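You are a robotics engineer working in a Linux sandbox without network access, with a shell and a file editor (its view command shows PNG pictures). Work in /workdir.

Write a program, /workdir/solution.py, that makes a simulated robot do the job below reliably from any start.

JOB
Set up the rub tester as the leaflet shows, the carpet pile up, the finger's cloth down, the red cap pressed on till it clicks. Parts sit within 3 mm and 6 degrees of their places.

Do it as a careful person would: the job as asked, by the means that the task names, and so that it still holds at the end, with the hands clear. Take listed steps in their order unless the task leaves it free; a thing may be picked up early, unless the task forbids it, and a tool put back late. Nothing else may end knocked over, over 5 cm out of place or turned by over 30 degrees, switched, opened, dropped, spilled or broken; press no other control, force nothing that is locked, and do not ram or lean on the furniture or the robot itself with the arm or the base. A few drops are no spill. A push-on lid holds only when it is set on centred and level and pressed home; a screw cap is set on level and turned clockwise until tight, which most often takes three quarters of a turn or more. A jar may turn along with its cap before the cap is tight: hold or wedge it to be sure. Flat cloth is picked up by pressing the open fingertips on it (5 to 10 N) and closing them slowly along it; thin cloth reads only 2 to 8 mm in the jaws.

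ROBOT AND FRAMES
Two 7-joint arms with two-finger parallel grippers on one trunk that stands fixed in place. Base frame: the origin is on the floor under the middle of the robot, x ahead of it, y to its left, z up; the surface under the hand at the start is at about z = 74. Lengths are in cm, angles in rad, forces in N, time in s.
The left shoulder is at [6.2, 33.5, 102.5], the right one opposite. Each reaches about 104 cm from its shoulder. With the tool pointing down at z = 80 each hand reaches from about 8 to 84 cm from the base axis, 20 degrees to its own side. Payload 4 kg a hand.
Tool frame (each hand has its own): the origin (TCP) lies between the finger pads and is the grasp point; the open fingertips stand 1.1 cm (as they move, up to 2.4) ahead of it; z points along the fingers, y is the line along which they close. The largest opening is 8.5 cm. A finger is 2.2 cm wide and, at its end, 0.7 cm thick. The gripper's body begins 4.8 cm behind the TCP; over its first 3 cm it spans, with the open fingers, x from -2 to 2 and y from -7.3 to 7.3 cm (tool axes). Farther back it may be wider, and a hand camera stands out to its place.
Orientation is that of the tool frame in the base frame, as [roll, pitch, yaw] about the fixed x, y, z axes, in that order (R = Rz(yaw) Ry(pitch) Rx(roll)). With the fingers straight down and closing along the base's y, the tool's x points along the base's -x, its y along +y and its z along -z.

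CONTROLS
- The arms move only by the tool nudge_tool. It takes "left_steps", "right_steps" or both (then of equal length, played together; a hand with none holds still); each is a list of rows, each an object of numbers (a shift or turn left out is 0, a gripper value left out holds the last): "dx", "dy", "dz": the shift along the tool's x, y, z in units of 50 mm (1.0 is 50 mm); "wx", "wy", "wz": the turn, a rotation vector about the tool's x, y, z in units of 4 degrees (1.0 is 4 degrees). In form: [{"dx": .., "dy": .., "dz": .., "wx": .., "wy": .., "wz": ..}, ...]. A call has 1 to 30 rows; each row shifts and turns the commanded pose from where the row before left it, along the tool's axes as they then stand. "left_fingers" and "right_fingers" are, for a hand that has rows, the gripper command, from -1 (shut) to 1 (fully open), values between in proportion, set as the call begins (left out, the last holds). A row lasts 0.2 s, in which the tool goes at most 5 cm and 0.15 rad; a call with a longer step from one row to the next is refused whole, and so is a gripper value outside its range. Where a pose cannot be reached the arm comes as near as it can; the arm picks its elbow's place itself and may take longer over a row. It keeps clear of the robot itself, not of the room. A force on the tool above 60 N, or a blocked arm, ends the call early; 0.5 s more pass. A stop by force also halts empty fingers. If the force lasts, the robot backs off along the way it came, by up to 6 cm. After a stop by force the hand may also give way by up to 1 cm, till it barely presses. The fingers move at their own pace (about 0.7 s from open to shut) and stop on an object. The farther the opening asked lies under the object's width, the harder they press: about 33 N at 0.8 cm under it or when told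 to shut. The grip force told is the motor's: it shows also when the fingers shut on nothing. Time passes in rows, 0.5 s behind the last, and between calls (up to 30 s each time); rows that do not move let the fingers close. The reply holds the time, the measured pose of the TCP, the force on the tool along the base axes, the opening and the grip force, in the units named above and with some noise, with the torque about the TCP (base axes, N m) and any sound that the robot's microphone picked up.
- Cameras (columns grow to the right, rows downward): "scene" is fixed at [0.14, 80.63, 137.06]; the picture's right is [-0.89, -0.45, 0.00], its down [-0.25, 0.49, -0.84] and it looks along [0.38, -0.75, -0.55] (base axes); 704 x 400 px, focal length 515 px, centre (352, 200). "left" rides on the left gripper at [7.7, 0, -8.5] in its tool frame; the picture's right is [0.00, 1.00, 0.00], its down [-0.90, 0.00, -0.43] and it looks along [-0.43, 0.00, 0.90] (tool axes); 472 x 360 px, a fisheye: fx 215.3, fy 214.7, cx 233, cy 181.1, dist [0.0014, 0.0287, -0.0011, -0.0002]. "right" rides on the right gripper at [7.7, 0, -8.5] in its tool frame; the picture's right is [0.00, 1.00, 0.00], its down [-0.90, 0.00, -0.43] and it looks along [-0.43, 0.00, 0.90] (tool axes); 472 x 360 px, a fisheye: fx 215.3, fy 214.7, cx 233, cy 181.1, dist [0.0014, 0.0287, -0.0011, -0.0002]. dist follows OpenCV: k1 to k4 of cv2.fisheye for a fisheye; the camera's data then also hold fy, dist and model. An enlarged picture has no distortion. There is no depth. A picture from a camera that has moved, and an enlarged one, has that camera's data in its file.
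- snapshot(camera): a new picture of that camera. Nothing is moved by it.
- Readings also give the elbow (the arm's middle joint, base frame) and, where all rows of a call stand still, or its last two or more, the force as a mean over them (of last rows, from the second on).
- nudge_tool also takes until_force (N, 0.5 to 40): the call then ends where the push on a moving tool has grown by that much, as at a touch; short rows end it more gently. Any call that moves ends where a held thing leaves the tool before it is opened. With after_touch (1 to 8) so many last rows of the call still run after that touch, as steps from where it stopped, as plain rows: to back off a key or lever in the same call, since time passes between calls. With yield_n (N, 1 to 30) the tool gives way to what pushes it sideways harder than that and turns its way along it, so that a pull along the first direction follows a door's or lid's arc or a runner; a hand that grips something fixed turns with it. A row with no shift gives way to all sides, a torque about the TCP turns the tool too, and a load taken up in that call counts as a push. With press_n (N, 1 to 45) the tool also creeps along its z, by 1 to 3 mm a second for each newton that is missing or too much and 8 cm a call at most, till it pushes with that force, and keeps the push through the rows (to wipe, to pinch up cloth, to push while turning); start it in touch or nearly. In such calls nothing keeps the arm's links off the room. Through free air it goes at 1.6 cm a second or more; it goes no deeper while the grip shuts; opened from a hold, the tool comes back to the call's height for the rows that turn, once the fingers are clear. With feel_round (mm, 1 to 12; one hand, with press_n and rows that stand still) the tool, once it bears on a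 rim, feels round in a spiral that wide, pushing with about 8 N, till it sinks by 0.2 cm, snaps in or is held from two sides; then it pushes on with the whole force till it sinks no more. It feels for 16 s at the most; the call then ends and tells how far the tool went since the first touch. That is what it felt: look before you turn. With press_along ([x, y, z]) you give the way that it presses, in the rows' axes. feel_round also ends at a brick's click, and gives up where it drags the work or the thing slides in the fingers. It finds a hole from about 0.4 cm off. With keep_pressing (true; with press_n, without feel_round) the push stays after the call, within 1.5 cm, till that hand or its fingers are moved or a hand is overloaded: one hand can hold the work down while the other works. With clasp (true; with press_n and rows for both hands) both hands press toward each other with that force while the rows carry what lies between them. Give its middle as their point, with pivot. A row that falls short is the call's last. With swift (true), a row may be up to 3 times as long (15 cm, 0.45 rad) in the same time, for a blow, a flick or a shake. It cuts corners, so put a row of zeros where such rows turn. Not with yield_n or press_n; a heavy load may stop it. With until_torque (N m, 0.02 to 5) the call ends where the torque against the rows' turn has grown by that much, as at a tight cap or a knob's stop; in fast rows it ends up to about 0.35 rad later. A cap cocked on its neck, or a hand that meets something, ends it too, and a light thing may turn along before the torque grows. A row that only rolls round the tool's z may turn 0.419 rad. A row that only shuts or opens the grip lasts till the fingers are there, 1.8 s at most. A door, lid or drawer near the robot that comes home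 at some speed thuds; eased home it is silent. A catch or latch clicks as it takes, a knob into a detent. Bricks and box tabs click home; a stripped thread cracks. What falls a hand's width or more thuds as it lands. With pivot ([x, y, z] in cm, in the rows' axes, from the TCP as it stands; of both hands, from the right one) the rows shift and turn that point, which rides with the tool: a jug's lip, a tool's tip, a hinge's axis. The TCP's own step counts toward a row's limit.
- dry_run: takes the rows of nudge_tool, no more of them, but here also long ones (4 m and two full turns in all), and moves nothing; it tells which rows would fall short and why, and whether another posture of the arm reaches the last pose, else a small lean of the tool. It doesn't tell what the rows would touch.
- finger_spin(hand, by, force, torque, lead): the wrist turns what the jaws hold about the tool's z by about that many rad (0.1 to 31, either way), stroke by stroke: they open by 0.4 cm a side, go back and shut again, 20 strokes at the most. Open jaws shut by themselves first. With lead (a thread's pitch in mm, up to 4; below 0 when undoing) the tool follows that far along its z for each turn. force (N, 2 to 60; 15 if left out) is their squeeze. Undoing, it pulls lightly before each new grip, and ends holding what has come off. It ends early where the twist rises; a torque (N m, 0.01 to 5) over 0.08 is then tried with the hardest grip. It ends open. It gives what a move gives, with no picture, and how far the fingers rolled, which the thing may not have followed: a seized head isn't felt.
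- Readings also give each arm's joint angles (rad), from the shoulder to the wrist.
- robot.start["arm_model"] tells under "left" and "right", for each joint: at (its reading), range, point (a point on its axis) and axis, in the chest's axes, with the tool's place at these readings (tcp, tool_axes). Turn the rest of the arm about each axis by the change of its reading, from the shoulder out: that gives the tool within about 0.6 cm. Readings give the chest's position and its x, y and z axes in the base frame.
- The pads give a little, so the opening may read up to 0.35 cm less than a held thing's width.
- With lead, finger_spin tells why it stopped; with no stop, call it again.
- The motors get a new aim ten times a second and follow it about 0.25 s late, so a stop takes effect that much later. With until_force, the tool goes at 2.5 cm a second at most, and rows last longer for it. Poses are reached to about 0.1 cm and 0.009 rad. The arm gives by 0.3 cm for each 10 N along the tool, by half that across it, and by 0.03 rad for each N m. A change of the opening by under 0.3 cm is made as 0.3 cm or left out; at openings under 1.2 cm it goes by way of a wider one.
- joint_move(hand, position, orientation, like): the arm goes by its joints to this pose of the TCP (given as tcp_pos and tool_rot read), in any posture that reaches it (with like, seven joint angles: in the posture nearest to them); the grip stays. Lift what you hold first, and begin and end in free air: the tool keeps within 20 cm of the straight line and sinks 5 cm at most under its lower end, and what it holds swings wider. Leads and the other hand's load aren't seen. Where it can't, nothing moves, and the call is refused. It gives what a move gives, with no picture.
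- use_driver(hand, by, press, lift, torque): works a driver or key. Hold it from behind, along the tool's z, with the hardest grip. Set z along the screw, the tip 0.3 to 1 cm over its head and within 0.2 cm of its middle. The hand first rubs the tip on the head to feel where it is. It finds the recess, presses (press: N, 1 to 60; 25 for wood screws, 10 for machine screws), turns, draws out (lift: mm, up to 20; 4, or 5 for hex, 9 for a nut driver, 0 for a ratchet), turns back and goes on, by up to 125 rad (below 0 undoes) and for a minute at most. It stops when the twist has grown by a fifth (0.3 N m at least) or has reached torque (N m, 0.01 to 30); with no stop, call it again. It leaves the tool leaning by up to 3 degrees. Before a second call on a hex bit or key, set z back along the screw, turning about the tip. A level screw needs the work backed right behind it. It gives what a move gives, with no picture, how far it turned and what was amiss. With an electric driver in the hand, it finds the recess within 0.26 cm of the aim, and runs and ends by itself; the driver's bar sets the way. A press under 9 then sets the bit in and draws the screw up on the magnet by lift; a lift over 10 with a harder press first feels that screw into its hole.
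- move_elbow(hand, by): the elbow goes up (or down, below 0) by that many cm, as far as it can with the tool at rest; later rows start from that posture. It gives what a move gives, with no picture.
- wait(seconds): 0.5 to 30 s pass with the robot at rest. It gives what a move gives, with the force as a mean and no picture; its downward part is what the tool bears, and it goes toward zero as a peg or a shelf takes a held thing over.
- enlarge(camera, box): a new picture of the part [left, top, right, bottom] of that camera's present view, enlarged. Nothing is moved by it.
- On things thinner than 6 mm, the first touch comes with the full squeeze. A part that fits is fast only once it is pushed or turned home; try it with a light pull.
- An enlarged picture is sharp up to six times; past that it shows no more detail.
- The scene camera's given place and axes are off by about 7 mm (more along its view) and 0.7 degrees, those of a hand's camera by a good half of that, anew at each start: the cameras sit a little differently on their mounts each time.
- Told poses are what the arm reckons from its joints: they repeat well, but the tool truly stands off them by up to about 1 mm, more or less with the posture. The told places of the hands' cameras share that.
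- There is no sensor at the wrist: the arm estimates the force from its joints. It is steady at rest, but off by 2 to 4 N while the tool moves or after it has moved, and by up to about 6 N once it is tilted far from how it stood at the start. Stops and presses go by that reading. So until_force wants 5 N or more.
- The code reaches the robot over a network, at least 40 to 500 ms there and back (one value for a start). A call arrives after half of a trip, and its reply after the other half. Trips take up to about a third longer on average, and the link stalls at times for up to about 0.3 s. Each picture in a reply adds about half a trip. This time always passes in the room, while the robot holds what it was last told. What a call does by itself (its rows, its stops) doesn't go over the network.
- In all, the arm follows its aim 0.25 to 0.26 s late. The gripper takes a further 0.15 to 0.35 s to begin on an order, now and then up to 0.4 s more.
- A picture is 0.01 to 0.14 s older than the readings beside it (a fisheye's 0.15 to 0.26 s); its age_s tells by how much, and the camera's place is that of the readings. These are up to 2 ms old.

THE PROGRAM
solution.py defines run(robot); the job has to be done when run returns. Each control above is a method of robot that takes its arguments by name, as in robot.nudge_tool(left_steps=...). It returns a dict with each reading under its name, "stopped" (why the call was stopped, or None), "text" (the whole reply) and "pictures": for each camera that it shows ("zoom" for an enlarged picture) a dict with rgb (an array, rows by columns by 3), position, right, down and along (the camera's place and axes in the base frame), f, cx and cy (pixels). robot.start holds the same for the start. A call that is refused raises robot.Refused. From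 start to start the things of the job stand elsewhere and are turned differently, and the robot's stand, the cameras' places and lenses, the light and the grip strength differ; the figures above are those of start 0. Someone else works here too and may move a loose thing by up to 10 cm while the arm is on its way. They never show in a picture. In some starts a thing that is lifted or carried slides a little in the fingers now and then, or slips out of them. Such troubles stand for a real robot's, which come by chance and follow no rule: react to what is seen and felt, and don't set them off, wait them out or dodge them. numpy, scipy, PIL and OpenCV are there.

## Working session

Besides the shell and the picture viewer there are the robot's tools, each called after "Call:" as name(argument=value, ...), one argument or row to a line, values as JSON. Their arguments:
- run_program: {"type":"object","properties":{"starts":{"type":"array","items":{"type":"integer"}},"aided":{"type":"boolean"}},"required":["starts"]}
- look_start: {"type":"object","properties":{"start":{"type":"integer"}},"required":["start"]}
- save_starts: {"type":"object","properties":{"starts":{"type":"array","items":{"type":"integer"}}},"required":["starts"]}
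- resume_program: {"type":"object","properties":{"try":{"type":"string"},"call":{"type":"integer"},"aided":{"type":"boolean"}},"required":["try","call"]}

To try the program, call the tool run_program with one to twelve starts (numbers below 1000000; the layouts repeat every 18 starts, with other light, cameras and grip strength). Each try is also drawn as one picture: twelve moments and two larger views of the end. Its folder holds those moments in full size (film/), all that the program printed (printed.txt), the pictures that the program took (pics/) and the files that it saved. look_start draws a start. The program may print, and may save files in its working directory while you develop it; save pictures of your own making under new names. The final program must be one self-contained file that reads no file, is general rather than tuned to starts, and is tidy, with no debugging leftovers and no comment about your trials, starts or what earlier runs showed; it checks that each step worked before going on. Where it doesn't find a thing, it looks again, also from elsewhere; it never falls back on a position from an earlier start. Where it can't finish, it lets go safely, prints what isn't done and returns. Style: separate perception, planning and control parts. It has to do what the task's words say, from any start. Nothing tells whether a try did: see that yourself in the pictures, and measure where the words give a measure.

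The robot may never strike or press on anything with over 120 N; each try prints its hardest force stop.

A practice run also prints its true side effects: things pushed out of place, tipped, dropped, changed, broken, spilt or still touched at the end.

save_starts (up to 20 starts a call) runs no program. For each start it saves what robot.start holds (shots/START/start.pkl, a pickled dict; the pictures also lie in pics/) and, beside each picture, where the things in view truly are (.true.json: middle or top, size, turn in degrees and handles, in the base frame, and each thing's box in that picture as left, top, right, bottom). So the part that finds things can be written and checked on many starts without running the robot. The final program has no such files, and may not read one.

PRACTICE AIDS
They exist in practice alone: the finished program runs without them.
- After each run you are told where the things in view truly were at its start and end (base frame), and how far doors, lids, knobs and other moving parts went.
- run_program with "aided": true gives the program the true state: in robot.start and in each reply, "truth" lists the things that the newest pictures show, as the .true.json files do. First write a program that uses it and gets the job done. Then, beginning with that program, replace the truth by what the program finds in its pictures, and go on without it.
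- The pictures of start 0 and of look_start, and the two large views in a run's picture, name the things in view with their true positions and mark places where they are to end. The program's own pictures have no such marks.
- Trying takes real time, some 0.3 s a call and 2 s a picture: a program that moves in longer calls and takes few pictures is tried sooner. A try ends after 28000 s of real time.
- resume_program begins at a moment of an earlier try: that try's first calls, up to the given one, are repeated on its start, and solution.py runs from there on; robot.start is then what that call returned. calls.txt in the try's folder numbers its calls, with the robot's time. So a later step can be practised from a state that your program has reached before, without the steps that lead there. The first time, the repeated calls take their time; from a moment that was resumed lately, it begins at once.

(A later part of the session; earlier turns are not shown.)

```bash
cd /workdir && sed -n 300,560p src/e_control.py; cat dev/wrap.py dev/build.sh dev/drop.sh dev/h_drop.py dev/sum2.py dev/plan.py dev/lib.py
```

```text
        scene.bodies[part.name] = body
        for yaw in hand.reach.bearing(body.frame) + np.array([1.2, 3.3, 5.4]):
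            tool = hovering((*body.middle[:2], body.top + 8), yaw) @ pose(4 * X)
            if hand.reach.allows(tool):
                self.travel(tool)
                pictures += hand.look(body, margin=2.0)
        if pictures and not scene.locate_near(part, pictures, body.middle):
            scene.forget(part)
        return part.name in scene.bodies

    def recover(self):
        """Gets clear, and looks at the whole bench again, not trusting where the last part was."""
        self.withdraw()
        for part in [self.handled] if self.handled else self.doubted:
            self.scene.forget(part)
        self.handled = None
        self.review(self.survey(self.PASSES[:2]), thorough=True)

    def check_loose(self, part):
        """Makes sure that a part lies about where it was seen, and measures it anew."""
        if not self.scene.follow(part, self.hand.look(self.scene.bodies[part.name])):
            raise Setback(f"the {part.name} isn't where it was seen")

    def check_neighbours(self, part):
        """Makes sure that nothing else in view has been moved."""
        scene, pictures = self.scene, [self.hand.snapshot()]
        gone = [other for other in scene.loose if other is not part and scene.is_gone(other, pictures)]
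        note("neighbours")
        if gone and not self.surveyed:
            raise Setback(f"the {gone[0].name} has been moved")

    def check_held(self, transfer, held, *others):
        """The part's pose in the hand, and the pictures that it was measured in."""
        hand, scene, part = self.hand, self.scene, transfer.part
        hand.rest()
        scene.bodies[part.name] = Body(part.shape, hand.tool @ held)
        pictures = hand.look(scene.bodies[part.name], *others)
        if not (hand.holds and scene.follow_held(part, transfer.grip, pictures)):
            raise Setback(f"the {part.name} isn't in the hand as it was taken")
        return inverse(hand.tool) @ scene.bodies[part.name].frame, pictures

    def check_fitted(self, part):
        """Looks whether a part that was just let go sits where it should."""
        scene = self.scene
        self.travel(at_height(self.hand.tool, scene.bench_z + 14))
        scene.bodies[part.name] = scene.seat_of(part)
        pictures = self.hand.look(scene.bodies[part.name], scene.bodies["tester"])
        if not (scene.align(pictures, part.name) and scene.is_in_place(part)):
            raise Setback(f"the {part.name} doesn't sit in its place")
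        gone = [other for other in scene.fitted if scene.is_gone(other, pictures)]
        note("fitted", part.name)
        if gone:
            raise Setback(f"the {gone[0].name} has left its place")

    def check_all(self):
        """Looks at the finished tester from both ends."""
        scene, pictures = self.scene, []
        for x, turn in ((8, 0), (14, np.pi)):
            self.travel(hovering(apply(scene.origin, (x, -4, 18)), yaw_of(scene.origin) + turn))
            pictures += self.hand.look(*scene.bodies.values())
        scene.align(pictures)
        self.doubted = [part for part in PARTS if not scene.confirms(part, pictures)]
        note("final", len(self.doubted))
        if self.doubted:
            raise Setback("the tester doesn't look complete")

    # ---- handling ----

    def advance(self):
        """Takes the next step, and tells whether there is none left."""
        scene = self.scene
        part = self.handled = self.due
        if part is None:
            self.check_all()
            return True
        if part.name not in scene.bodies:
            raise Setback(f"the {part.name} isn't to be seen")
        if scene.is_in_place(part):
            if part is CAP and not self.clicked:
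                self.press_cap()
            scene.fitted.add(part)
            return False
        moving = self.handled = self.planner(part).blocker() or part
        if self.clicked and moving in (BLOCK, ARM, CAP):
            raise Setback(f"the {moving.name} is locked on")
        scene.fitted.discard(moving)
        move = self.approach(moving, seats=moving is part)
        self.surveyed = False
        if isinstance(move, Slide):
            self.slide(move)
        else:
            self.transfer(move)
        return False

    def approach(self, part, seats):
        """Plans a move, and brings the hand over the part, making sure that the plan holds."""
        hand, scene = self.hand, self.scene
        for _ in range(3):
            planned = scene.bodies[part.name]
            moves = self.planner(part).moves(seats, whim=0.3 * max(0, self.tries[self.due] - 1))
            move = next((move for move in moves if hand.reaches(move.stops)), None)
            if move is None:
                raise Setback(f"there is no way to take the {part.name}")
            note("plan", part.name, describe(move, scene))
            self.travel(move.stops[0], move.opening)
            self.check_neighbours(part)
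            self.check_loose(part)
            if scene.bodies[part.name].offset(planned) < 0.5 and hand.reaches(move.stops):
                return move
        raise Setback(f"the {part.name} keeps looking different")

    def transfer(self, transfer):
        hand, scene, part = self.hand, self.scene, transfer.part
        self.take(transfer)
        self.carry(transfer, transfer.target @ transfer.grasp)
        if transfer.seats:
            self.insert(transfer)
            self.release(transfer.grip.width)
            self.check_fitted(part)
        else:
            self.set_down(transfer)
            self.release(transfer.grip.width)
            if not self.inspect(part, Body(part.shape, transfer.target)):
                raise Setback(f"the {part.name} hasn't stayed where it was put")

    def take(self, transfer):
        """Grips the part, and notes how it was taken in the transfer."""
        hand, scene, part, grip = self.hand, self.scene, transfer.part, transfer.grip

        def latest():
            frames = likenesses(part, scene.bodies[part.name].frame)
            return frames[np.abs(frames - transfer.start)[:, :3, :3].sum(axis=(1, 2)).argmin()]

        tool = latest() @ transfer.grasp
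        above = max(3, scene.bodies[part.name].top + 3.5 - tool[2, 3])
        hand.move(shifted(tool, above * backward(tool)))
        self.check_loose(part)
        start = latest()
        tool = start @ transfer.grasp
        if hand.feel(tool, force=8, step=0.5):
            raise Setback("the fingers met something")
        hand.settle(tool)
        self.carried = transfer
        hand.jaws(max(0, grip.width - 1))
        note("grip", hand.opening, hand.tool[:3, 3] - tool[:3, 3], hand.force)
        error = (inverse(start) @ hand.tool - transfer.grasp)[:3, 3]
        transfer.grasp = shifted(transfer.grasp, error * (1 - grip.axis))
        transfer.start = start
        if not hand.holds or abs(hand.opening - grip.width + 0.15) > 0.4:
            self.release(hand.opening)
            raise Setback(f"the jaws missed the {part.name}")

    def carry(self, transfer, goal):
        """Lifts the held part, and takes it over a goal, no higher than it has to."""
        hand, part, held = self.hand, transfer.part, inverse(transfer.grasp)
        self.scene.bodies[part.name] = Body(part.shape, hand.tool @ held)
        planner = self.planner(part)
        if (way := planner.way_out()).any():
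            hand.move(shifted(hand.tool, 0.4 * Z), step=0.5)
            hand.feel(shifted(hand.tool, way), force=15, step=0.5)
        points = np.r_[apply(held, part.shape.skin), hand_points(transfer.grip.width)]
        lifted, *onward = planner.passage(hand.tool, goal, points, self.scene.bench_z, margin=1.5)
        hand.move(lifted, step=1.5)
        hand.move(*onward, step=2.5)

    def set_down(self, transfer):
        """Lowers the held part until the bench bears it."""
        hand, held = self.hand, inverse(transfer.grasp)
        for _ in range(2):
            held, _ = self.check_held(transfer, held)
            goal = transfer.target @ inverse(held)
            if not self.planner(transfer.part).can_put(transfer.grip, shifted(goal, 0.15 * Z)):
                goal = shifted(hand.tool, (goal - hand.tool)[2, 3] * Z)
            hand.move(shifted(goal, 1.2 * Z), step=1.0)
        hand.feel(shifted(goal, -0.8 * Z), force=5, step=0.2)
        note("set down", hand.tool[:3, 3] - goal[:3, 3], hand.force)

    def line_up(self, transfer, held, above):
        """Brings the held part over its seat, measures both, and returns the part's pose in the hand."""
        hand, scene, part = self.hand, self.scene, transfer.part
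        goal = scene.seat_of(part).frame @ inverse(held)
        hand.move(shifted(goal, (part.entry + above) * Z), step=1.0)
        held, pictures = self.check_held(transfer, held, scene.bodies["tester"])
        scene.align(pictures, None if part.carrier == "tester" else part.carrier)
        return held

    def insert(self, transfer):
        """Lowers the held part onto its seat, and tries again where it lands too high."""
        hand, scene, part, held = self.hand, self.scene, transfer.part, inverse(transfer.grasp)
        for attempt in range(4):
            for above in (1.2, 0.5):
                held = self.line_up(transfer, held, above)
            goal = scene.seat_of(part).frame @ inverse(held)
            if not self.planner(part).can_put(transfer.grip, shifted(goal, 0.15 * Z)):
                raise Setback(f"the {part.name} has turned too far in the hand")
            hand.settle(shifted(goal, (part.entry + 0.3) * Z))
            hand.heard = ""
            hand.feel(shifted(goal, -0.8 * Z), force=10, step=0.25)
            note("down", hand.tool[:3, 3] - goal[:3, 3], hand.force, hand.heard)
            if attempt and hand.holds and hand.tool[2, 3] - goal[2, 3] > self.SEATED:
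                hand.play([hand.tool] * 5, press_n=8, feel_round=3)
                hand.rest()
                note("felt round", hand.tool[:3, 3] - goal[:3, 3], hand.force)
            if not hand.holds:
                raise Setback(f"the {part.name} left the hand")
            if part is CAP and hand.tool[2, 3] - goal[2, 3] < 0.8:
                hand.feel(shifted(hand.tool, -3 * Z), force=30, step=0.2)
                self.clicked = "snap" in hand.heard
                note("pressed", hand.tool[:3, 3] - goal[:3, 3], hand.force, hand.heard)
            if hand.tool[2, 3] - goal[2, 3] < self.SEATED:
                return
            hand.move(at_height(hand.tool, goal[2, 3] + part.entry + 1.2), step=1.0)
        raise Setback(f"the {part.name} doesn't go home")

    def press_cap(self):
        """Presses the cap, which sits on its pin, home with the shut fingertips."""
        hand, scene = self.hand, self.scene
        top = apply(scene.bodies[CAP.name].frame, CAP.shape.size[2] * Z)
        touch = hovering(top + fingertip(0) * Z, yaw_of(scene.origin))
        self.travel(shifted(touch, 2 * Z), opening=0)
        hand.settle(shifted(touch, 1 * Z))
        hand.heard = ""
        pressed = hand.feel(shifted(touch, -3.5 * Z), force=38, step=0.2)
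        home = pressed and hand.tool[2, 3] < touch[2, 3] + 0.1
        self.clicked = "snap" in hand.heard or (home and self.tries[CAP] > 2)
        note("pressed", hand.tool[:3, 3] - touch[:3, 3], hand.force, hand.heard)
        hand.move(shifted(touch, 4 * Z), step=1.0)
        if not self.clicked:
            raise Setback("the cap didn't click")
        self.check_fitted(CAP)

    def slide(self, slide):
        hand = self.hand
        touched = hand.feel(shifted(slide.touch, -0.8 * slide.presses * Z), force=5, step=0.3)
        if slide.presses and touched:
            hand.play(hand.reach.line(hand.tool, shifted(hand.tool, slide.way), 0.4), press_n=6)
        elif not slide.presses:
            hand.move(shifted(hand.tool, 0.15 * touched * Z))
            hand.feel(shifted(hand.tool, slide.way), force=10, step=0.4)
        note("dragged", hand.tool[:3, 3] - slide.touch[:3, 3], hand.force)
        hand.move(shifted(hand.tool, 8 * Z), step=1.0)
        self.recover()


def run(robot):
    undone = Job(robot).run()
    if undone:
        print("Not done: not in place are the", ", ".join(part.name for part in undone))

import pickle as _pickle, time as _time
_LOG = []; _GONE = []
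def note(*things):
    def f(t):
        if isinstance(t, np.ndarray): return '[' + ' '.join(f'{v:.3f}' if abs(t).max() < 0.06 else f'{v:.2f}' for v in t.ravel()) + ']'
        if isinstance(t, (float, np.floating)): return f'{t:.2f}'
        return str(t)
    line = f'#{len(_LOG)-1} ' + ' '.join(map(f, things))
    if _GONE: line += ' {' + ', '.join(_GONE) + '}'; _GONE.clear()
    with open('notes.txt', 'a') as o: o.write(line + '\n')
class _Log:
    def __init__(s, robot):
        s.robot = robot; s.start = robot.start; s.Refused = robot.Refused; s.log = _LOG; s.log.append(('start', {}, s.slim(robot.start)))
    @staticmethod
    def slim(r):
        r = dict(r); r['pictures'] = {c: {k: v for k, v in p.items() if k != 'rgb'} for c, p in r['pictures'].items()}; return r
    def __getattr__(s, n):
        f = getattr(s.robot, n)
        def g(**k):
            try: r = f(**k)
            except s.Refused as e:
                s.log.append((n, k, {'refused': str(e), 'pictures': {}})); note('REFUSED', e); raise
            s.log.append((n, k, s.slim(r)))
            odd = [l for l in r['text'].split('\n') if not l.startswith(('clock', 'left_', 'right_', 'chest', 'taken', 'left joints', 'right joints')) and 'times; it has' not in l and 'changed by as much' not in l and not l.startswith('stopped: the push')]
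            if odd and (n != 'dry_run' or any('short' in q for q in r)): note('TEXT', ' | '.join(odd)[:200])
            return r
        return g
_run = run
def run(robot):
    robot = _Log(robot); t = _time.process_time()
    try: _run(robot)
    except Exception:
        import traceback; note('CRASH', traceback.format_exc()[-900:]); print('CRASH')
    finally:
        note('cpu', _time.process_time() - t); _pickle.dump(robot.log, open('log.pkl', 'wb'))

# record of the fits, for replay
_FITS = []
_Picture_init = Picture.__init__
_COUNT = [0]
def _init(s, data, camera, tool, opening):
    _Picture_init(s, data, camera, tool, opening); s.index = len(_LOG) - 1; s.opening = opening
Picture.__init__ = _init
def _name(shape):
    return 'tester' if shape is TESTER else next((p.name for p in PARTS if p.shape is shape), None)
_note = note
_PICS = []
_enlarge = Hand.enlarge
def _enl(s, boxes):
    _PICS[:] = _enlarge(s, boxes); return list(_PICS)
Hand.enlarge = _enl
_JOB = []
_job_init = Job.__init__
def _ji(s, robot): _job_init(s, robot); _JOB.append(s)
Job.__init__ = _ji
def note(*things):
    _note(*things)
    if _JOB and _JOB[0].scene is not None and _PICS:
        _FITS.append(dict(call=len(_LOG) - 1, what=' '.join(str(t) for t in things[:2] if isinstance(t, str)), mount=_PICS[0].camera.mount.copy(), tint=_PICS[0].camera.bench_tint, pics=[(p.index, p.tool, p.opening) for p in _PICS],
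                          bodies={n: b.frame.copy() for n, b in _JOB[0].scene.bodies.items()}))
        _pickle.dump(_FITS, open('fits.pkl', 'wb'))

def describe(m, scene):
    o = inverse(scene.origin)
    if isinstance(m, Slide): return f'{"DRAG" if m.presses else "PUSH"} at {np.round(apply(o, m.touch[:3,3]),1)} way {np.round(o[:3,:3] @ m.way,1)}'
    lean = [round(np.degrees(np.arccos(min(1, -(e @ m.grasp)[2,2])))) for e in (m.start, m.target)]
    return f"{'seat' if m.seats else 'REST'+str(np.round(apply(o @ m.target, m.part.shape.centre),0)) + ' tilt %d' % np.degrees(tilt_of(m.target))} grip {m.part.grips.index(m.grip)} at {np.round(m.grasp[:3,3],1)} lean {lean} open {m.opening:.1f}"

_search = Scene.search
def _srch(s, part, pictures, held=False):
    _PICS[:] = pictures; return _search(s, part, pictures, held)
Scene.search = _srch
#!/bin/bash
cd /workdir && cat src/*.py dev/wrap.py "$@" > solution.py && python3 -c "import solution"
#!/bin/bash
# drop.sh "names" times
cd /workdir && sed "s/_WHICH = WHICH/_WHICH = '$1'/; s/_TIMES = TIMES/_TIMES = $2/" dev/h_drop.py > /tmp/h.py && dev/build.sh /tmp/h.py

# practice only: lets go of parts on purpose, to practise the recovery
import os as _os
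_rng = np.random.default_rng(int(_time.time() * 1000) % 2**31)
_DROPS = Counter(); _WHICH = WHICH; _TIMES = TIMES
_carry = Job.carry
def _dropping_carry(self, transfer, goal):
    hand, part, held = self.hand, transfer.part, inverse(transfer.grasp)
    if self.carried is None or not transfer.seats or part.name not in _WHICH or _DROPS[part] >= _TIMES:
        return _carry(self, transfer, goal)
    _DROPS[part] += 1
    self.scene.bodies[part.name] = Body(part.shape, hand.tool @ held)
    planner = self.planner(part)
    if planner.way_out().any(): _DROPS[part] -= 1; return _carry(self, transfer, goal)
    points = np.r_[apply(held, part.shape.skin), hand_points(transfer.grip.width)]
    lifted, *onward = planner.passage(hand.tool, goal, points, self.scene.bench_z, margin=1.5)
    u = _rng.random(); wide = min(8.5, transfer.grip.width + 0.7)
    hand.move(lifted, step=1.5)
    if u < 0.15 or len(onward) < 5:
        pass
    elif u < 0.8:
        k = int(np.clip(len(onward) * _rng.uniform(0.25, 1.0), 3, len(onward) - 1))
        if k > 3: hand.move(*onward[:k - 3], step=2.5)
        hand.play(hand._lines(onward[k - 3:k + 1], 2.5), opening=wide)
    else:
        hand.move(*onward, step=2.5)
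        hand.move(shifted(goal, (part.entry + 1.2) * Z + np.r_[_rng.normal(0, 0.25, 2), 0]), step=1.0)
    hand.jaws(wide)
    raise Setback(f"DROPPED {part.name}")
Job.carry = _dropping_carry
Job.MOST_TRIES = 10
# only the story: setbacks, odd plans, where parts were found, crashes
import sys,re,glob,os
def short(v): return '('+','.join(f'{x:g}' for x in v)+')'
for pat in sys.argv[1:]:
  for f in sorted(glob.glob(f'/workdir/runs/{pat}*/notes.txt')):
    items=[]; last=None; started=False; pend=None; seen={}
    for l in open(f):
        l=l.rstrip(); w=l.split()
        if len(w)<2 or not l.startswith('#'): items.append(l[:160]); continue
        k=w[1]; l0=re.sub(r' \{.*','',l); c=w[0]
        nums=[list(map(float,x.split())) for x in re.findall(r'\[([-0-9. ]*)\]',l0)]
        if k=='plan': started=True
        if k=='locate': last=w[2]; continue
        if k=='at':
            if started: pend=(f"{last[:3]}@{short(round(v) for v in nums[0][:2])[:-1]},{nums[0][2]:.1f})"+('' if nums[1][2]>0.995 else '^'+short(round(v,1)+0 for v in nums[1])))
            continue
        out=None
        if k=='SETBACK':
            t=re.sub(r' \[.*','',l0.split('SETBACK ')[1]); t='SLIP' if 'left the tool' in t else t.replace('DROPPED','DROP').replace('the ','')[:50]
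            out=('\n  ' if t.startswith(('DROP','SLIP')) else '')+f'{c}!{t}'
        if k in('CRASH','REFUSED'): out=l0[:200]
        if k=='untwist': out='untwist'
        if k=='cpu': out=f'\n  END {c} cpu {w[2]}'
        if k=='dragged': out='slid'+short(round(v,1) for v in nums[0])
        if k=='felt': out=f'felt {nums[0][2]}'
        if k=='plan' and not('seat' in l and 'lean [0, 0]' in l):
            m=re.search(r'lean \[(.*?)\]',l); t=re.search(r'tilt (\d+)',l); g=re.search(r'grip (\d)',l)
            out=f"{c}>{w[2][:3]} {w[3][:4]}"+(f" t{t[1]}" if t else '')+(f" g{g[1]} l{m[1].replace(', ','/')}" if m else '')
        if k=='down' and abs(nums[0][2])>=0.28: out=f'{c} down {nums[0][2]}'
        if k=='pressed' and 'snap' not in l: out=l0
        if k=='final' and w[2]!='0': out=l0
        if k=='TEXT' and not('heard' in l or 'left the tool' in l or 'would fall' in l): out=c+' '+l0.split('TEXT ')[1][:60]
        if k in('plan','SETBACK','cpu','fitted') and pend: items.append(pend); pend=None
        if out:
            key=re.sub(r'#\d+','',out); seen[key]=seen.get(key,0)+1
            if seen[key]<=3 or 'SLIP' in key: items.append(out)
    print('==',f.split('/')[-2],' '.join(items)[:int(os.environ.get('N',1800))])
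# plan.py run:call:part ... : first moves offered offline
exec(open('/workdir/dev/lib.py').read())
import time
for a in sys.argv[1:]:
    r,c,n=a.split(':'); sc,reach,_=scene_at(r,int(c)); t=time.time()
    b=sc.bodies[n]; print(a, np.round(apply(inverse(sc.origin),b.middle),1), 'up', np.round((inverse(sc.origin)@b.frame)[:3,2],2), 'gap %.2f'%b.gap(sc.others(n)))
    for m in itertools.islice(Planner(sc,reach,PART[n]).moves(True,0),int(os.environ.get('N',1))): print('   ',describe(m,sc), f'{time.time()-t:.1f}s')
import glob, pickle, json, sys, os
from PIL import Image
for f in sorted(glob.glob('/workdir/src/['+os.environ.get('SRC','a-e')+']*.py')):
    exec(compile(open(f).read(), f, 'exec'))
def tool_of(r, hand):
    T = np.eye(4); T[:3,:3] = Rotation.from_euler('xyz', r[hand+'_tool_rot']).as_matrix(); T[:3,3] = r[hand+'_tcp_pos']; return T
def cam_of(c):
    T = np.eye(4); A = np.stack([c['right'],c['down'],c['along']],1); T[:3,:3] = Rotation.from_matrix(A).as_matrix(); T[:3,3] = c['position']; return T
def overlay(pic, mount, bodies, others=(), scale=2, reach=3):
    im = np.clip(255*((pic.rgb if os.environ.get("RGB","1")=="1" else np.maximum(pic.levels-15,0))/255.)**0.7,0,255).astype(np.uint8)
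    im = cv2.resize(im, None, fx=scale, fy=scale, interpolation=cv2.INTER_CUBIC)
    for b in bodies:
        m = match_edges(pic, mount, b, [o for o in list(others)+list(bodies) if o is not b], reach)
        if not len(m.points): continue
        seen = inverse(pic.tool@mount)@b.frame
        px = pic.lens.pixels(apply(seen, m.points)); ms = m.misses(mount, b.frame)
        for p, s, e in zip(px, m.strength, ms):
            col = (0,255,0) if s > .5 and abs(e) < 2 else (255,0,255) if s > .5 else (0,160,255)
            cv2.circle(im, tuple(np.round((p*scale-.5)*16).astype(int)), 18, col, -1, cv2.LINE_AA, 4)
    return im
def sheet(ims, cols, path):
    w = max(i.shape[1] for i in ims); h = max(i.shape[0] for i in ims)
    M = np.zeros((h*((len(ims)+cols-1)//cols), w*cols, 3), np.uint8)
    for i, im in enumerate(ims): M[i//cols*h:i//cols*h+im.shape[0], i%cols*w:i%cols*w+im.shape[1]] = im
    Image.fromarray(M).save(path)
def load_log(d):
    log = pickle.load(open(d+'/log.pkl', 'rb'))
    fs = sorted(glob.glob(d+'/pics/*.png'))
    first = {f.split('_')[-1][:-4]: f for f in fs if os.path.basename(f).startswith('000')}
    rest = iter([f for f in fs if not os.path.basename(f).startswith('000')])
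    for n, k, r in log:
        for c, p in r['pictures'].items():
            p['file'] = first[c] if n == 'start' else next(rest)
            p['rgb'] = np.array(Image.open(p['file']).convert('RGB'))
    return log
def pictures_of(log, hand='left'):
    out = []; camera = Camera(log[0][2]['pictures'][hand], tool_of(log[0][2], hand))
    for n, k, r in log:
        if hand+'_tcp_pos' in r: last = r
        if n in ('enlarge', 'snapshot') and k['camera'] == hand:
            c = list(r['pictures'].values())[0]
            p = Picture(c, camera, tool_of(last, hand), last[hand+'_opening']); p.file = c['file']; out.append(p)
    return out
def truth(i):
    T = {}
    for c in ('scene', 'left', 'right'):
        for t in json.load(open(f'/workdir/shots/{i%18}/pics/000_{c}.true.json'))['things']:
            for n in [p.name for p in PARTS]:
                if n in t['name']: T[n] = pose(t['centre'][:2]+[74.0], np.radians(t['yaw'])*Z)
    return T
SHAPES = {p.name: p.shape for p in PARTS}; SHAPES['tester'] = TESTER; SHAPES['leaflet'] = LEAFLET
_GONE = []
def note(*a): pass
def state_at(d, call, log=None):
    """pictures and bodies of the last note at or before this call"""
    log = log or load_log(d)
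    f = [f for f in pickle.load(open(d+'/fits.pkl', 'rb')) if f['call'] <= call][-1]
    side = log[f['pics'][0][0]][1]['camera']
    camera = Camera(log[0][2]['pictures'][side], tool_of(log[0][2], side)); camera.mount = f['mount']; camera.bench_tint = f['tint']
    pics = [Picture(list(log[i][2]['pictures'].values())[0], camera, tool, op) for i, tool, op in f['pics']]
    return pics, {n: Body(SHAPES[n], fr) for n, fr in f['bodies'].items() if n in SHAPES}

def scene_at(d, call, log=None):
    d = d if d.startswith('/') else '/workdir/runs/' + d
    log = log or load_log(d)
    pics, bodies = state_at(d, call, log)
    sc = Scene(bodies['tester']); sc.bodies.update(bodies)
    if 'leaflet' not in bodies:
        f = [f for f in pickle.load(open(d+'/fits.pkl','rb')) if f['what'].startswith('locate')][0]
        sc.bodies['leaflet'] = find_leaflet(bodies['tester'], state_at(d, f['call'], log)[0])
    for p in PARTS:
        if sc.is_in_place(p): sc.fitted.add(p)
    st = log[0][2]
    return sc, Reach(np.add(st["chest position"], st["arm_model"]["left"]["point"][1])), pics
def describe(m, scene):
    o = inverse(scene.origin)
    if isinstance(m, Slide): return f'{"DRAG" if m.presses else "PUSH"} at {np.round(apply(o, m.touch[:3,3]),1)} way {np.round(o[:3,:3] @ m.way,1)}'
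    lean = [round(np.degrees(np.arccos(min(1, -(e @ m.grasp)[2,2])))) for e in (m.start, m.target)]
    return f"{'seat' if m.seats else 'REST'+str(np.round(apply(o @ m.target, m.part.shape.centre),0)) + ' up %s' % np.round((o @ m.target)[:3,2],1)} grip {m.part.grips.index(m.grip)} at {np.round(m.grasp[:3,3],1)} lean {lean} open {m.opening:.1f}"
PART = {p.name: p for p in PARTS}
```

```bash
cd /workdir && N=3000 python3 dev/sum2.py 020_start50 020_start52; ls runs | tail -12
```

```text
== 020_start50 
  #71!DROP carpet car@(28,-3,3.7)^(0.2,0,1) #115>car seat g0 l11/0 #160 down 0.52 #181 down 0.55 #182 the left tool went since the first touch: [0.11, 0.19, -0.04 felt 0.04 
  #215!DROP frame fra@(27,-10,0.5) 
  #329!DROP block blo@(-1,2,6.4)^(0,1,0) #372>blo REST t89 g1 l0/0 blo@(20,-15,1.4)^(1,0,0) #418>blo REST t0 g1 l30/60 untwist blo@(22,-15,0.8) 
  #537!DROP arm fin@(11,-10,0.8)^(0.7,-0.7,0) #599>arm seat g0 l10/0 #642 down 0.55 #661 down 0.53 #662 the left tool went since the first touch: [0.01, -0.82, -0.2 felt 0.28 #671!arm doesn't sit in its place arm@(8,0,7.5)^(0.2,0,1) #714>arm seat g0 l12/0 #754 down 0.34 
  #801!DROP cap cap@(10,-18,1.1) #892>fin REST t0 g0 l45/45 fin@(12,-13,2.6) 
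  #958!DROP finger fin@(18,0,6.6) 
  #1021!DROP weight wei@(4,-3,7.5)^(0,-0.8,0.6) #1064>wei seat g0 l39/15 #1116 final 1 #1116!tester doesn't look complete #1168 final 1 arm@(8,0,7.2) #1168!tester doesn't look complete arm@(8,0,7.1) #1209>wei REST t0 g0 l0/0 wei@(12,-15,1.1) #1257!cap is locked on cap@(-2,0,8.8) #1299!cap is locked on cap@(-2,0,8.8) #1339!cap is locked on cap@(-2,0,8.8) cap@(-2,0,8.8) cap@(-2,0,8.8) 
  END #1472 cpu 442.32
== 020_start52 
  #70!DROP carpet car@(33,-5,0.4) #115>car seat g0 l15/15 
  #197!SLIP fra@(32,-22,0.5) 
  #315!DROP block blo@(-11,-8,0.8) 
  #383!SLIP blo@(-2,-2,5.8) #423>blo seat g0 l1/0 #466 down 1.5 #485 down 1.51 #486 the left tool went since the first touch: [0.06, 0.04, 0.03] felt 0.23 
  #521!DROP arm fin@(-3,-12,0.8)^(-0.5,-0.9,0) #573>arm DRAG slid(-1.1,-6,-2.1) arm@(4,-8,0.5) #629>cap REST t0 g0 l30/30 cap@(8,-19,1.1) #676!there is no way to take arm arm@(4,-8,0.5) #719!there is no way to take arm arm@(4,-8,0.5) #760!there is no way to take arm arm@(4,-8,0.5) arm@(4,-8,0.5) arm@(4,-8,0.5) arm@(4,-8,0.5) 
  END #929 cpu 389.80
019_start49
019_start50
019_start51
019_start52
019_start53
019_start55
020_start49
020_start50
020_start51
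020_start52
020_start53
020_start55
```

```bash
cd /workdir && grep -E "^#(7[4-9][0-9]|10[6-9][0-9]|11[0-9][0-9]) " runs/020_start50/notes.txt | cut -c1-170 | head -70
```

```text
#740    follow 0.95 82/74 or 0.95 82/74 0.00
#740 held arm 0.95 82/74 [-0.018 -0.023 0.056] [0.000 -0.008 0.004]
#740   measure tester 0.98 [-0.09 0.01 -0.01] [0.000 0.000 0.003]
#740   measure block 0.00 [-0.47 0.05 5.03] [0.000 0.000 0.001]
#744    follow 0.98 82/74 or 0.97 82/74 0.00
#744 held arm 0.98 82/74 [0.002 -0.000 -0.004] [0.000 0.000 -0.000]
#744   measure tester 0.98 [-0.008 -0.010 -0.006] [0.000 0.000 0.001]
#744   measure block 0.00 [-0.47 0.05 5.03] [0.000 0.000 0.001]
#754 down [-0.04 -0.07 0.34] [-0.80 -1.80 1.90]   
#759    follow 0.94 72/64 or 0.99 72/64 0.24
#759 held arm 0.94 72/64 [-0.019 0.006 -0.059] [-0.00 0.13 -0.00]
#759   measure tester 0.96 [0.017 0.019 -0.002] [0.000 0.000 -0.001]
#759   measure block 0.00 [-0.47 0.05 5.03] [0.000 0.000 0.001]
#764    follow 0.98 67/62 or 0.99 70/64 0.09
#764 held arm 0.98 67/62 [-0.02 -0.01 0.08] [0.000 0.015 0.001]
#764   measure tester 0.96 [0.042 -0.014 -0.005] [0.000 0.000 0.000]
#764   measure block 0.00 [-0.47 0.05 5.03] [0.000 0.000 0.001]
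#768 down [0.01 -0.05 0.09] [-1.30 2.40 0.70]   
#776   measure tester 0.98 [-0.021 -0.019 0.009] [0.000 0.000 0.001]
#776   measure arm 0.99 [8.01 0.07 6.59] [0.000 0.000 -0.004]
#776 fitted arm {blo 0/4/105 0.93, car 88/88/384 0.00, fra 196/196/364 1.00}
#777 plan cap seat grip 0 at [-0.  0.  3.] lean [0, 0] open 4.6
#781 neighbours {fin 43/58/58 0.84, wei 0/0/97 0.00}
#782    follow 1.00 15/11 or 1.00 15/11 0.00
#782 follow cap 1.00 15/11 0.04
#787    follow 1.00 15/11 or 1.00 15/11 0.00
#787 follow cap 1.00 15/11 0.03
#798 grip 2.35 [-0.05 -0.06 0.02] [-0.50 2.40 1.30]
#1063 locate weight None 0.00 0/0 0.97 85/65 {arm 910/987/436 0.91, cap 89/128/32 0.98, car 423/486/384 0.00, fra 941/1008/378 0.88, blo 0/0/105 0.00, fin 19/32/12 0.94}
#1063    at [4.08 -2.90 7.48] [0.01 -0.80 0.59]
#1064 plan weight seat grip 0 at [-0.4  0.   2.6] lean [39, 15] open 6.8
#1068 neighbours
#1069    follow 0.96 29/22 or 0.96 29/22 0.02
#1069 follow weight 0.96 29/22 0.08
#1073    follow 0.98 29/22 or 0.98 29/22 0.01
#1073 follow weight 0.98 29/22 0.02
#1077 grip 4.45 [-0.020 0.021 -0.005] [-0.80 2.60 2.10]
#1084    follow 0.99 17/16 or 0.98 18/16 0.07
#1084 held weight 0.99 17/16 [-0.011 0.010 0.010] [0.000 -0.001 0.000]
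#1084   measure tester 0.99 [-0.022 0.030 -0.006] [0.000 0.000 -0.001]
#1084   measure finger 0.97 [17.89 -0.05 4.05] [0.000 0.000 0.000]
#1089    follow 0.98 17/16 or 0.97 18/16 0.07
#1089 held weight 0.98 17/16 [0.011 0.002 -0.007] [0.000 -0.000 0.000]
#1089   measure tester 0.96 [0.004 -0.004 -0.014] [0.000 0.000 -0.000]
#1089   measure finger 1.00 [17.91 -0.05 4.05] [0.000 0.000 -0.000]
#1100 down [0.007 -0.008 0.056] [-2.00 2.00 -1.10]    
#1107   measure tester 0.97 [-0.017 -0.004 0.015] [0.000 0.000 -0.000]
#1107   measure weight 1.00 [17.91 -0.02 9.19] [0.000 0.000 0.006]
#1107 fitted weight {blo 0/0/105 0.00, car 0/0/384 0.00, cap 0/0/32 0.00, fin 2/4/12 0.00, fra 182/197/378 0.95, arm 211/222/436 0.93}
#1116   measure tester 0.92 [0.005 0.025 0.004] [0.000 0.000 0.002]
#1116   measure frame 0.95 [20.56 -0.09 4.11] [0.000 0.000 -0.001] {car 112/114/384 0.00}
#1116   measure arm 0.97 [8.05 0.14 6.59] [0.000 0.000 -0.024] {blo 0/0/105 0.00}
#1116   measure cap 0.89 [-2.21 0.19 7.61] [0.000 0.000 -0.000]
#1116   measure weight 1.00 [17.82 -0.09 9.24] [0.000 0.000 0.007] {fin 5/12/12 0.97}
#1116 final 1
#1116 SETBACK the tester doesn't look complete [59.46 18.09 91.96]
#1148 leaflet 0.96 168.75 252.80 [85.39 15.31 73.98] -96.43
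#1148 locate arm None 0.92 103/176 0.92 104/176
#1148    at [8.03 0.10 7.12] [0.00 0.00 1.00]
#1159 locate arm None 0.93 162/166 0.92 163/166 {cap 83/128/32 0.97, wei 200/210/97 1.00, car 415/459/384 0.00, fra 896/962/364 0.90, blo 0/0/105 0.95, fin 2/8/12 0.89}
#1159    at [8.03 0.09 7.15] [0.00 0.00 1.00]
#1168   measure tester 0.90 [-0.018 -0.025 0.002] [0.000 0.000 0.001]
#1168   measure frame 0.96 [20.55 -0.09 4.13] [0.000 0.000 -0.001] {car 109/145/384 0.00}
#1168   measure arm 0.97 [8.05 0.13 6.62] [0.000 0.000 -0.024] {blo 0/0/105 0.00}
#1168   measure cap 0.91 [-2.20 0.19 7.61] [0.000 0.000 -0.001]
#1168   measure weight 1.00 [17.82 -0.08 9.22] [0.000 0.000 0.007] {fin 5/12/12 0.97}
#1168 final 1
#1168 SETBACK the tester doesn't look complete [59.50 18.06 92.04]
#1198 leaflet 0.96 171.59 252.00 [85.41 15.29 73.97] -96.48
#1198 locate arm 0.82 -1/10 0.92 98/180 0.93 99/176
```

```bash
cd /workdir && N=3000 python3 dev/sum2.py 020_start49 020_start51 020_start53 020_start55; ls runs/020_start50
```

```text
== 020_start49 #56!carpet isn't where it was seen car@(37,-14,0.4) 
  #120!DROP carpet car@(36,-12,0.4) 
  #244!DROP frame fra@(21,5,3.7)^(0,0.3,0.9) #289>fra seat g0 l18/0 
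  #365!DROP block blo@(-11,-14,0.9) #408>blo seat g0 l2/0 
  #468!DROP arm arm@(6,-11,0.5) 
  #584!DROP cap cap@(4,-15,1.1) 
  #703!DROP finger fin@(18,0,6.6)^(0.1,0,1) #756>fin seat g0 l6/0 
  #822!DROP weight wei@(12,-12,1.1) 
  END #926 cpu 261.35
== 020_start51 
  #72!DROP carpet car@(23,-10,0.4) #114>car seat g0 l15/15 
  #189!DROP frame fra@(30,-12,0.5) 
  #303!DROP block blo@(0,-1,6.4)^(0,-1,0) #345>blo REST t0 g1 l60/30 blo@(24,-15,0.8) 
  #455!SLIP arm@(5,-10,4.0)^(0,-0.3,0.9) #501>arm seat g0 l17/0 #554>cap seat g0 l15/15 
  #580!DROP cap cap@(-7,-7,1.5)^(0.2,-0.4,-0.9) #621>cap REST t89 g0 l39/30 cap@(0,-13,1.2)^(1,0,0) #668>cap REST t89 g0 l1/0 cap@(0,-13,1.3)^(1,0,0.1) #712>cap REST t0 g0 l26/60 cap@(0,-13,1.1) 
  #827!DROP finger fin@(14,-11,0.8)^(1,-0.1,0) #868>wei REST t0 g0 l0/0 wei@(12,-21,1.1) #912>fin REST t0 g0 l60/30 #917>fin REST t0 g0 l37/45 #923>fin REST t0 g0 l60/30 #949!finger isn't in hand as it was taken fin@(16,-12,0.8)^(-1,-0.2,0) #994>fin REST t0 g0 l60/30 #1000>fin REST t0 g0 l40/45 untwist #1008>fin REST t0 g0 l29/60 untwist fin@(18,-13,2.6) 
  #1127!SLIP wei@(13,-19,1.1) 
  END #1230 cpu 300.71
== 020_start53 #55!carpet isn't where it was seen car@(40,-10,0.4) 
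  #126!DROP carpet car@(30,-8,2.5)^(0,-0.4,0.9) #168>car seat g0 l22/0 
  #237!DROP frame fra@(22,-13,2.1)^(0,-0.2,1) #280>fra seat g0 l11/0 
  #348!DROP block blo@(-1,-8,0.8) #393>blo REST t0 g1 l15/15 blo@(18,-21,0.8) #490>arm seat g0 l15/15 
  #516!DROP arm arm@(0,-11,0.5) 
  #634!DROP cap cap@(-2,0,8.7) 
  #710!DROP finger fin@(7,-14,2.6) 
  #830!DROP weight #886!weight isn't to be seen #934!weight isn't to be seen #984!weight isn't to be seen 
  END #1284 cpu 485.15
== 020_start55 
  #73!DROP carpet car@(31,-11,0.4) 
  #188!DROP frame fra@(19,-11,2.2)^(0,-0.2,1) #228>fra seat g0 l12/0 
  #308!DROP block blo@(-4,-4,5.8) #350>blo seat g0 l1/0 
  #425!DROP arm arm@(8,-3,5.5) #467>arm seat g0 l1/0 
  #535!DROP cap cap@(0,-15,1.1)^(0,0,-1) #578>cap REST t89 g0 l30/60 untwist cap@(12,-15,1.2)^(-1,0,0) #628>cap REST t0 g0 l28/60 untwist cap@(12,-15,1.1) 
  #745!DROP finger fin@(12,-13,0.8)^(0.2,-1,0) #789>fin REST t89 g0 l0/0 fin@(10,-13,0.8)^(1,0,0) #826>fin REST t0 g0 l46/45 fin@(10,-15,2.6) 
  #934!DROP weight wei@(4,0,9.8)^(1,-0.2,0) #978>wei REST t0 g0 l45/45 untwist wei@(12,-15,1.1) 
  END #1090 cpu 271.46
calls.txt
film
film.png
fits.pkl
log.pkl
notes.txt
pics
printed.txt
solution.py
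```

```bash
cd /workdir && grep -E "^#(9[0-9][0-9]|10[0-3][0-9]) " runs/020_start51/notes.txt | cut -c1-150 | grep -v "leaflet" | head -64
```

```text
#911 locate weight 0.97 85/65 0.00 -10/0 0.97 84/65
#911    at [12.07 -21.01 1.10] [0.00 0.00 1.00]
#912 plan finger REST[ 20. -13.   3.] tilt 0 grip 0 at [ 1.8 -0.   4.7] lean [60, 30] open 3.8
#915 neighbours {wei 88/97/97 1.00}
#916    follow 0.65 16/21 or 0.72 17/21 1.11
#916 follow finger 0.72 17/21 1.01
#917 plan finger REST[ 18. -13.   3.] tilt 0 grip 0 at [ 1.6 -0.   4.4] lean [37, 45] open 3.8
#921 neighbours {wei 90/97/97 0.99}
#922    follow 0.58 14/20 or 0.68 17/20 0.73
#922 follow finger 0.68 17/20 1.14
#923 plan finger REST[ 18. -13.   3.] tilt 0 grip 0 at [ 1.8 -0.   4.7] lean [60, 30] open 3.8
#926 neighbours {wei 90/97/97 1.00}
#927    follow 0.65 16/21 or 0.73 14/21 1.15
#927 follow finger 0.65 16/21 0.21
#932    follow 0.85 16/21 or 0.85 17/21 0.14
#932 follow finger 0.85 16/21 0.26
#945 grip 1.60 [0.03 0.07 -0.03] [-0.60 -0.30 1.20]
#949    follow 0.71 4/15 or 0.68 8/23 4.52
#949 held finger 0.71 4/15 [0.025 0.043 0.018] [-0.004 0.005 0.000]
#949 SETBACK the finger isn't in the hand as it was taken [50.45 10.80 80.26]
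#982 locate finger 0.50 18/141 0.41 -29/63 0.77 78/126
#982    at [15.66 -11.59 0.80] [-0.97 -0.24 0.00]
#993 locate finger 0.20 -5/68 0.00 0/0 0.75 55/64 {arm 989/1197/436 0.96, cap 93/128/32 0.99, wei 536/582/97 0.99, car 444/477/384 0.00, fra 956/990/3
#993    at [15.66 -11.60 0.81] [-0.97 -0.25 -0.00]
#994 plan finger REST[ 18. -13.   3.] tilt 0 grip 0 at [-1.7  0.   4.7] lean [60, 30] open 3.8
#998 neighbours {wei 0/0/97 0.00}
#999    follow 0.63 14/21 or 0.72 18/21 0.51
#999 follow finger 0.72 18/21 0.57
#1000 plan finger REST[ 20. -15.   3.] tilt 0 grip 0 at [1.7 0.  4.4] lean [40, 45] open 3.8
#1001 untwist [42.01 13.54 106.01] [-1.17 0.59 -1.35 2.11 2.43 -0.69 -1.42]
#1006 neighbours {wei 83/97/97 0.92}
#1007    follow 0.62 17/23 or 0.73 19/23 0.60
#1007 follow finger 0.73 19/23 0.69
#1008 plan finger REST[ 18. -13.   3.] tilt 0 grip 0 at [2.1 0.  4. ] lean [29, 60] open 3.8
#1012 neighbours {wei 85/97/97 0.93}
#1013    follow 0.76 17/22 or 0.75 17/22 0.10
#1013 follow finger 0.76 17/22 0.13
#1018    follow 0.80 19/23 or 0.68 19/23 0.24
#1018 follow finger 0.80 19/23 0.13
#1025 grip 1.60 [-0.018 -0.008 0.008] [-0.50 -1.50 1.60]
#1029    follow 0.97 14/17 or 0.52 14/21 2.98
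#1029 held finger 0.97 14/17 [-0.039 -0.042 -0.005] [0.004 -0.011 0.000]
#1032    follow 0.96 14/18 or 0.49 13/21 2.95
#1032 held finger 0.96 14/18 [-0.006 -0.002 -0.011] [0.001 -0.001 0.000]
#1035 set down [0.02 0.03 0.12] [-0.60 -1.40 3.90]
#1039 untwist [41.94 8.79 105.96] [1.64 0.11 0.47 2.30 -1.72 -0.91 0.91]
```

```bash
cd /workdir && cat dev/show.py; python3 dev/show.py 020_start51 916 922 927 949 999 1007
```

```text
# show.py run call [call...] : overlays of the scene model on the pictures
exec(open('/workdir/dev/lib.py').read())
d = glob.glob('/workdir/runs/'+sys.argv[1]+'*')[0] if not os.path.isdir('/workdir/runs/'+sys.argv[1]) else '/workdir/runs/'+sys.argv[1]
log = load_log(d); ims = []
scale = float(os.environ.get('S', 1.5))
for c in map(int, sys.argv[2:]):
    pics, bodies = state_at(d, c, log)
    for p in pics:
        im = overlay(p, p.camera.mount, [] if os.environ.get('RAW') else list(bodies.values()), scale=scale)
        cv2.putText(im, str(c), (5, 20), 0, 0.7, (255, 255, 0), 2); ims.append(im)
sheet(ims, int(os.environ.get('C', 2)), '/workdir/pics/a.png')
```

View /workdir/pics/a.png

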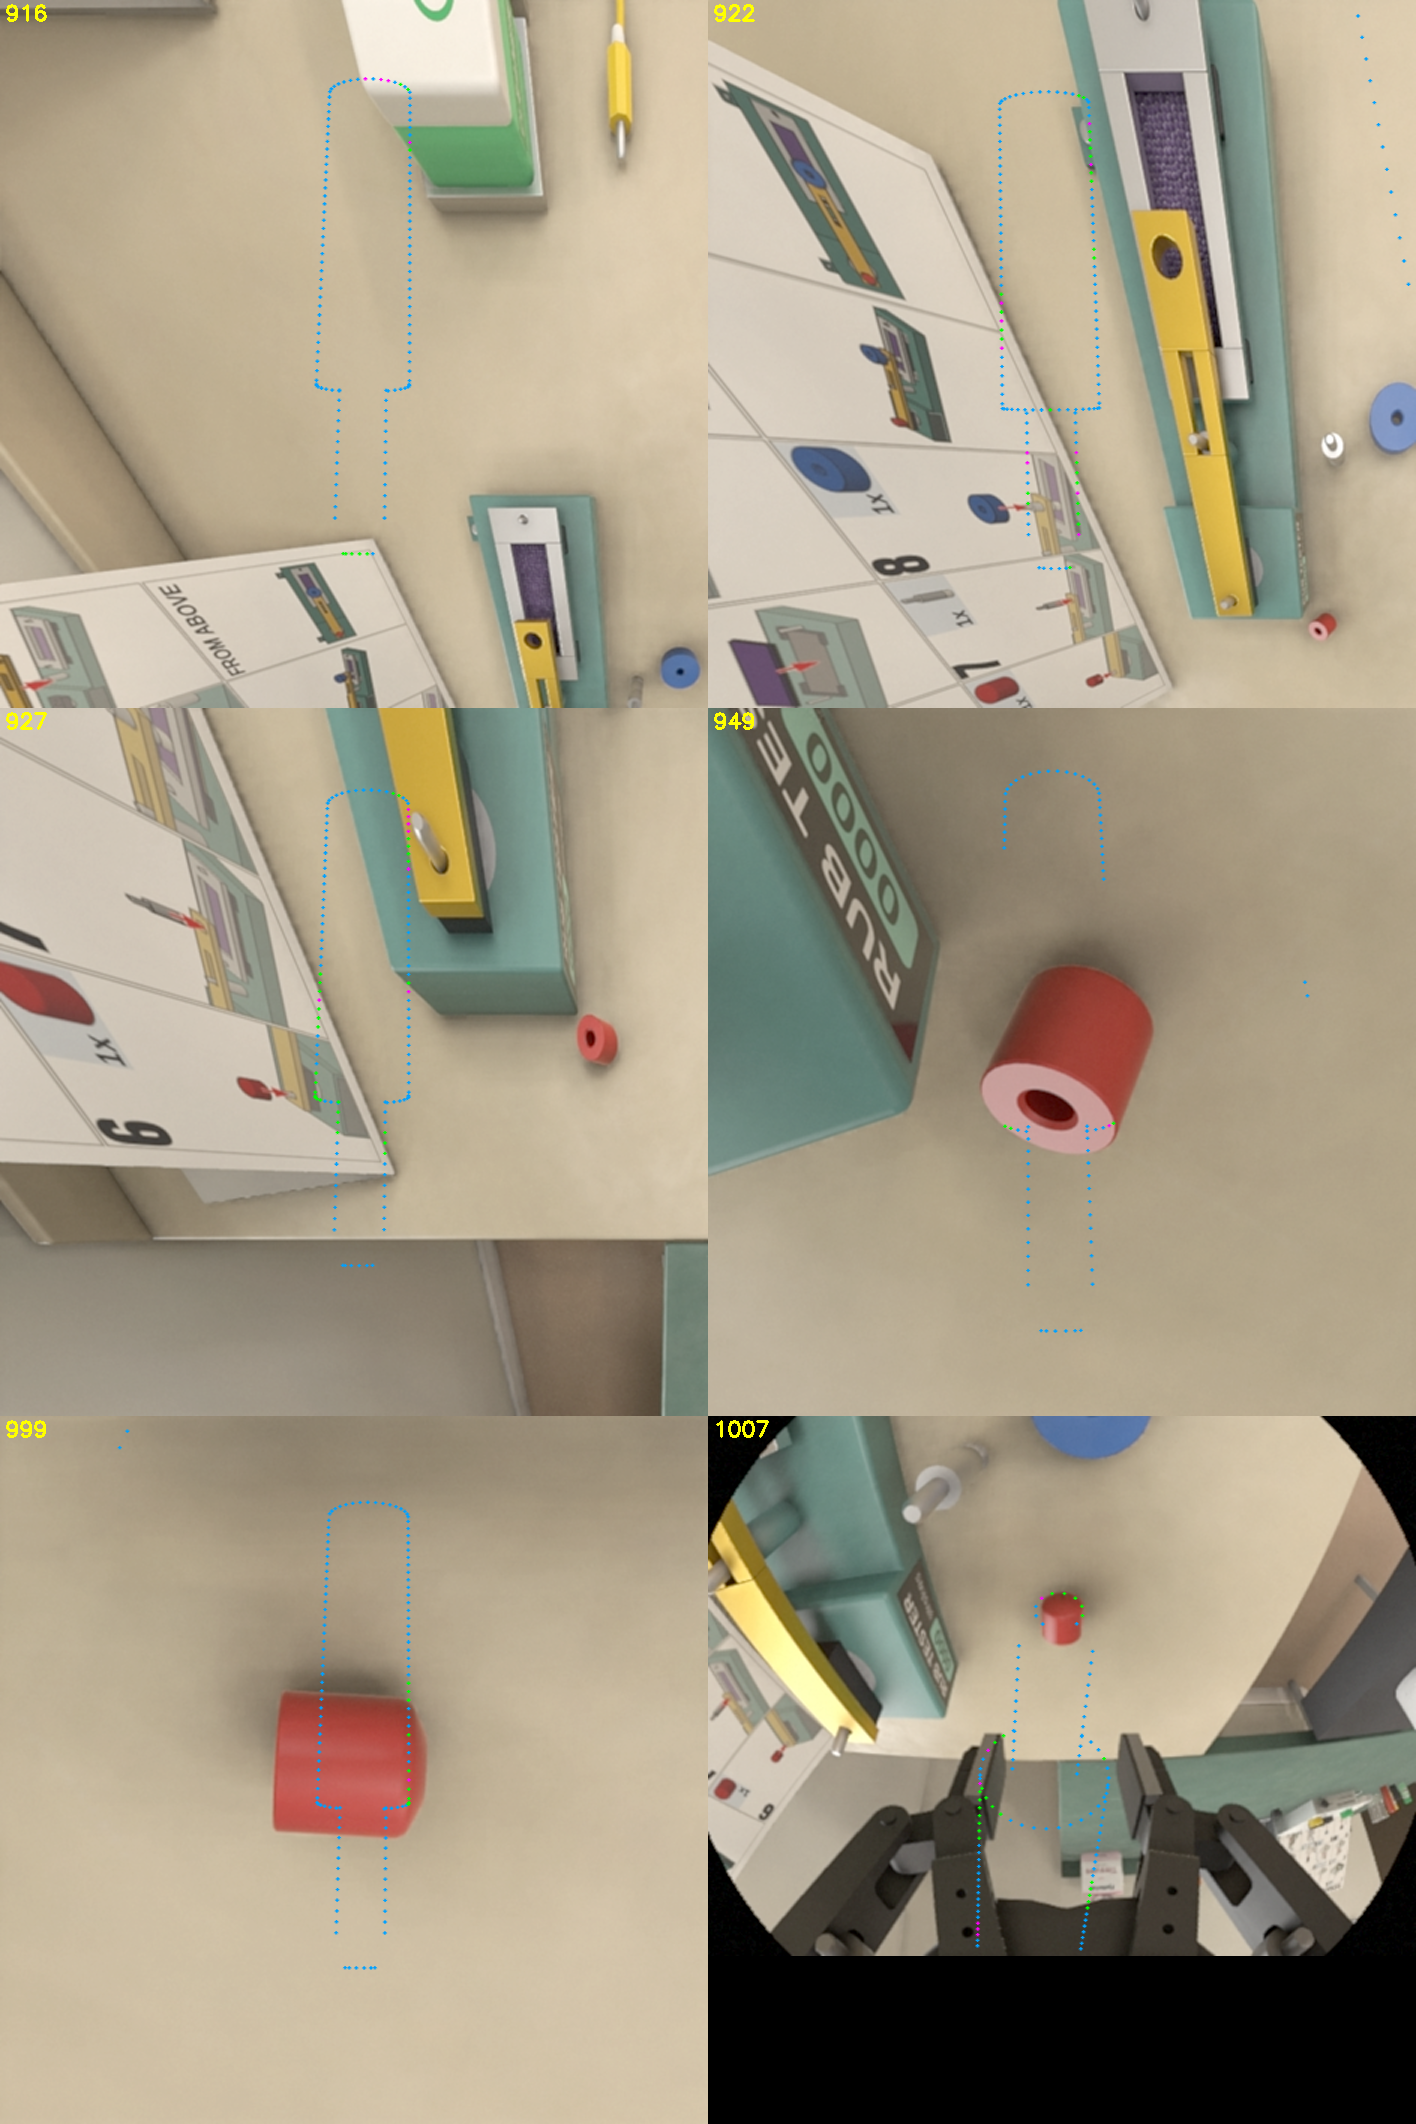

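```bash
cd /workdir && ls runs/020_start51/pics | tail -3; sed -i "s|fs = sorted(glob.glob(d+'/pics/\*.png'))|fs = sorted(glob.glob(d+'/pics/*.png'), key=lambda f: int(os.path.basename(f).split('_')[0]))|" dev/lib.py && S=1 C=3 python3 dev/show.py 020_start51 916 922 927 949 999 1007
```

```text
984_zoom.png
989_zoom.json
989_zoom.png
```

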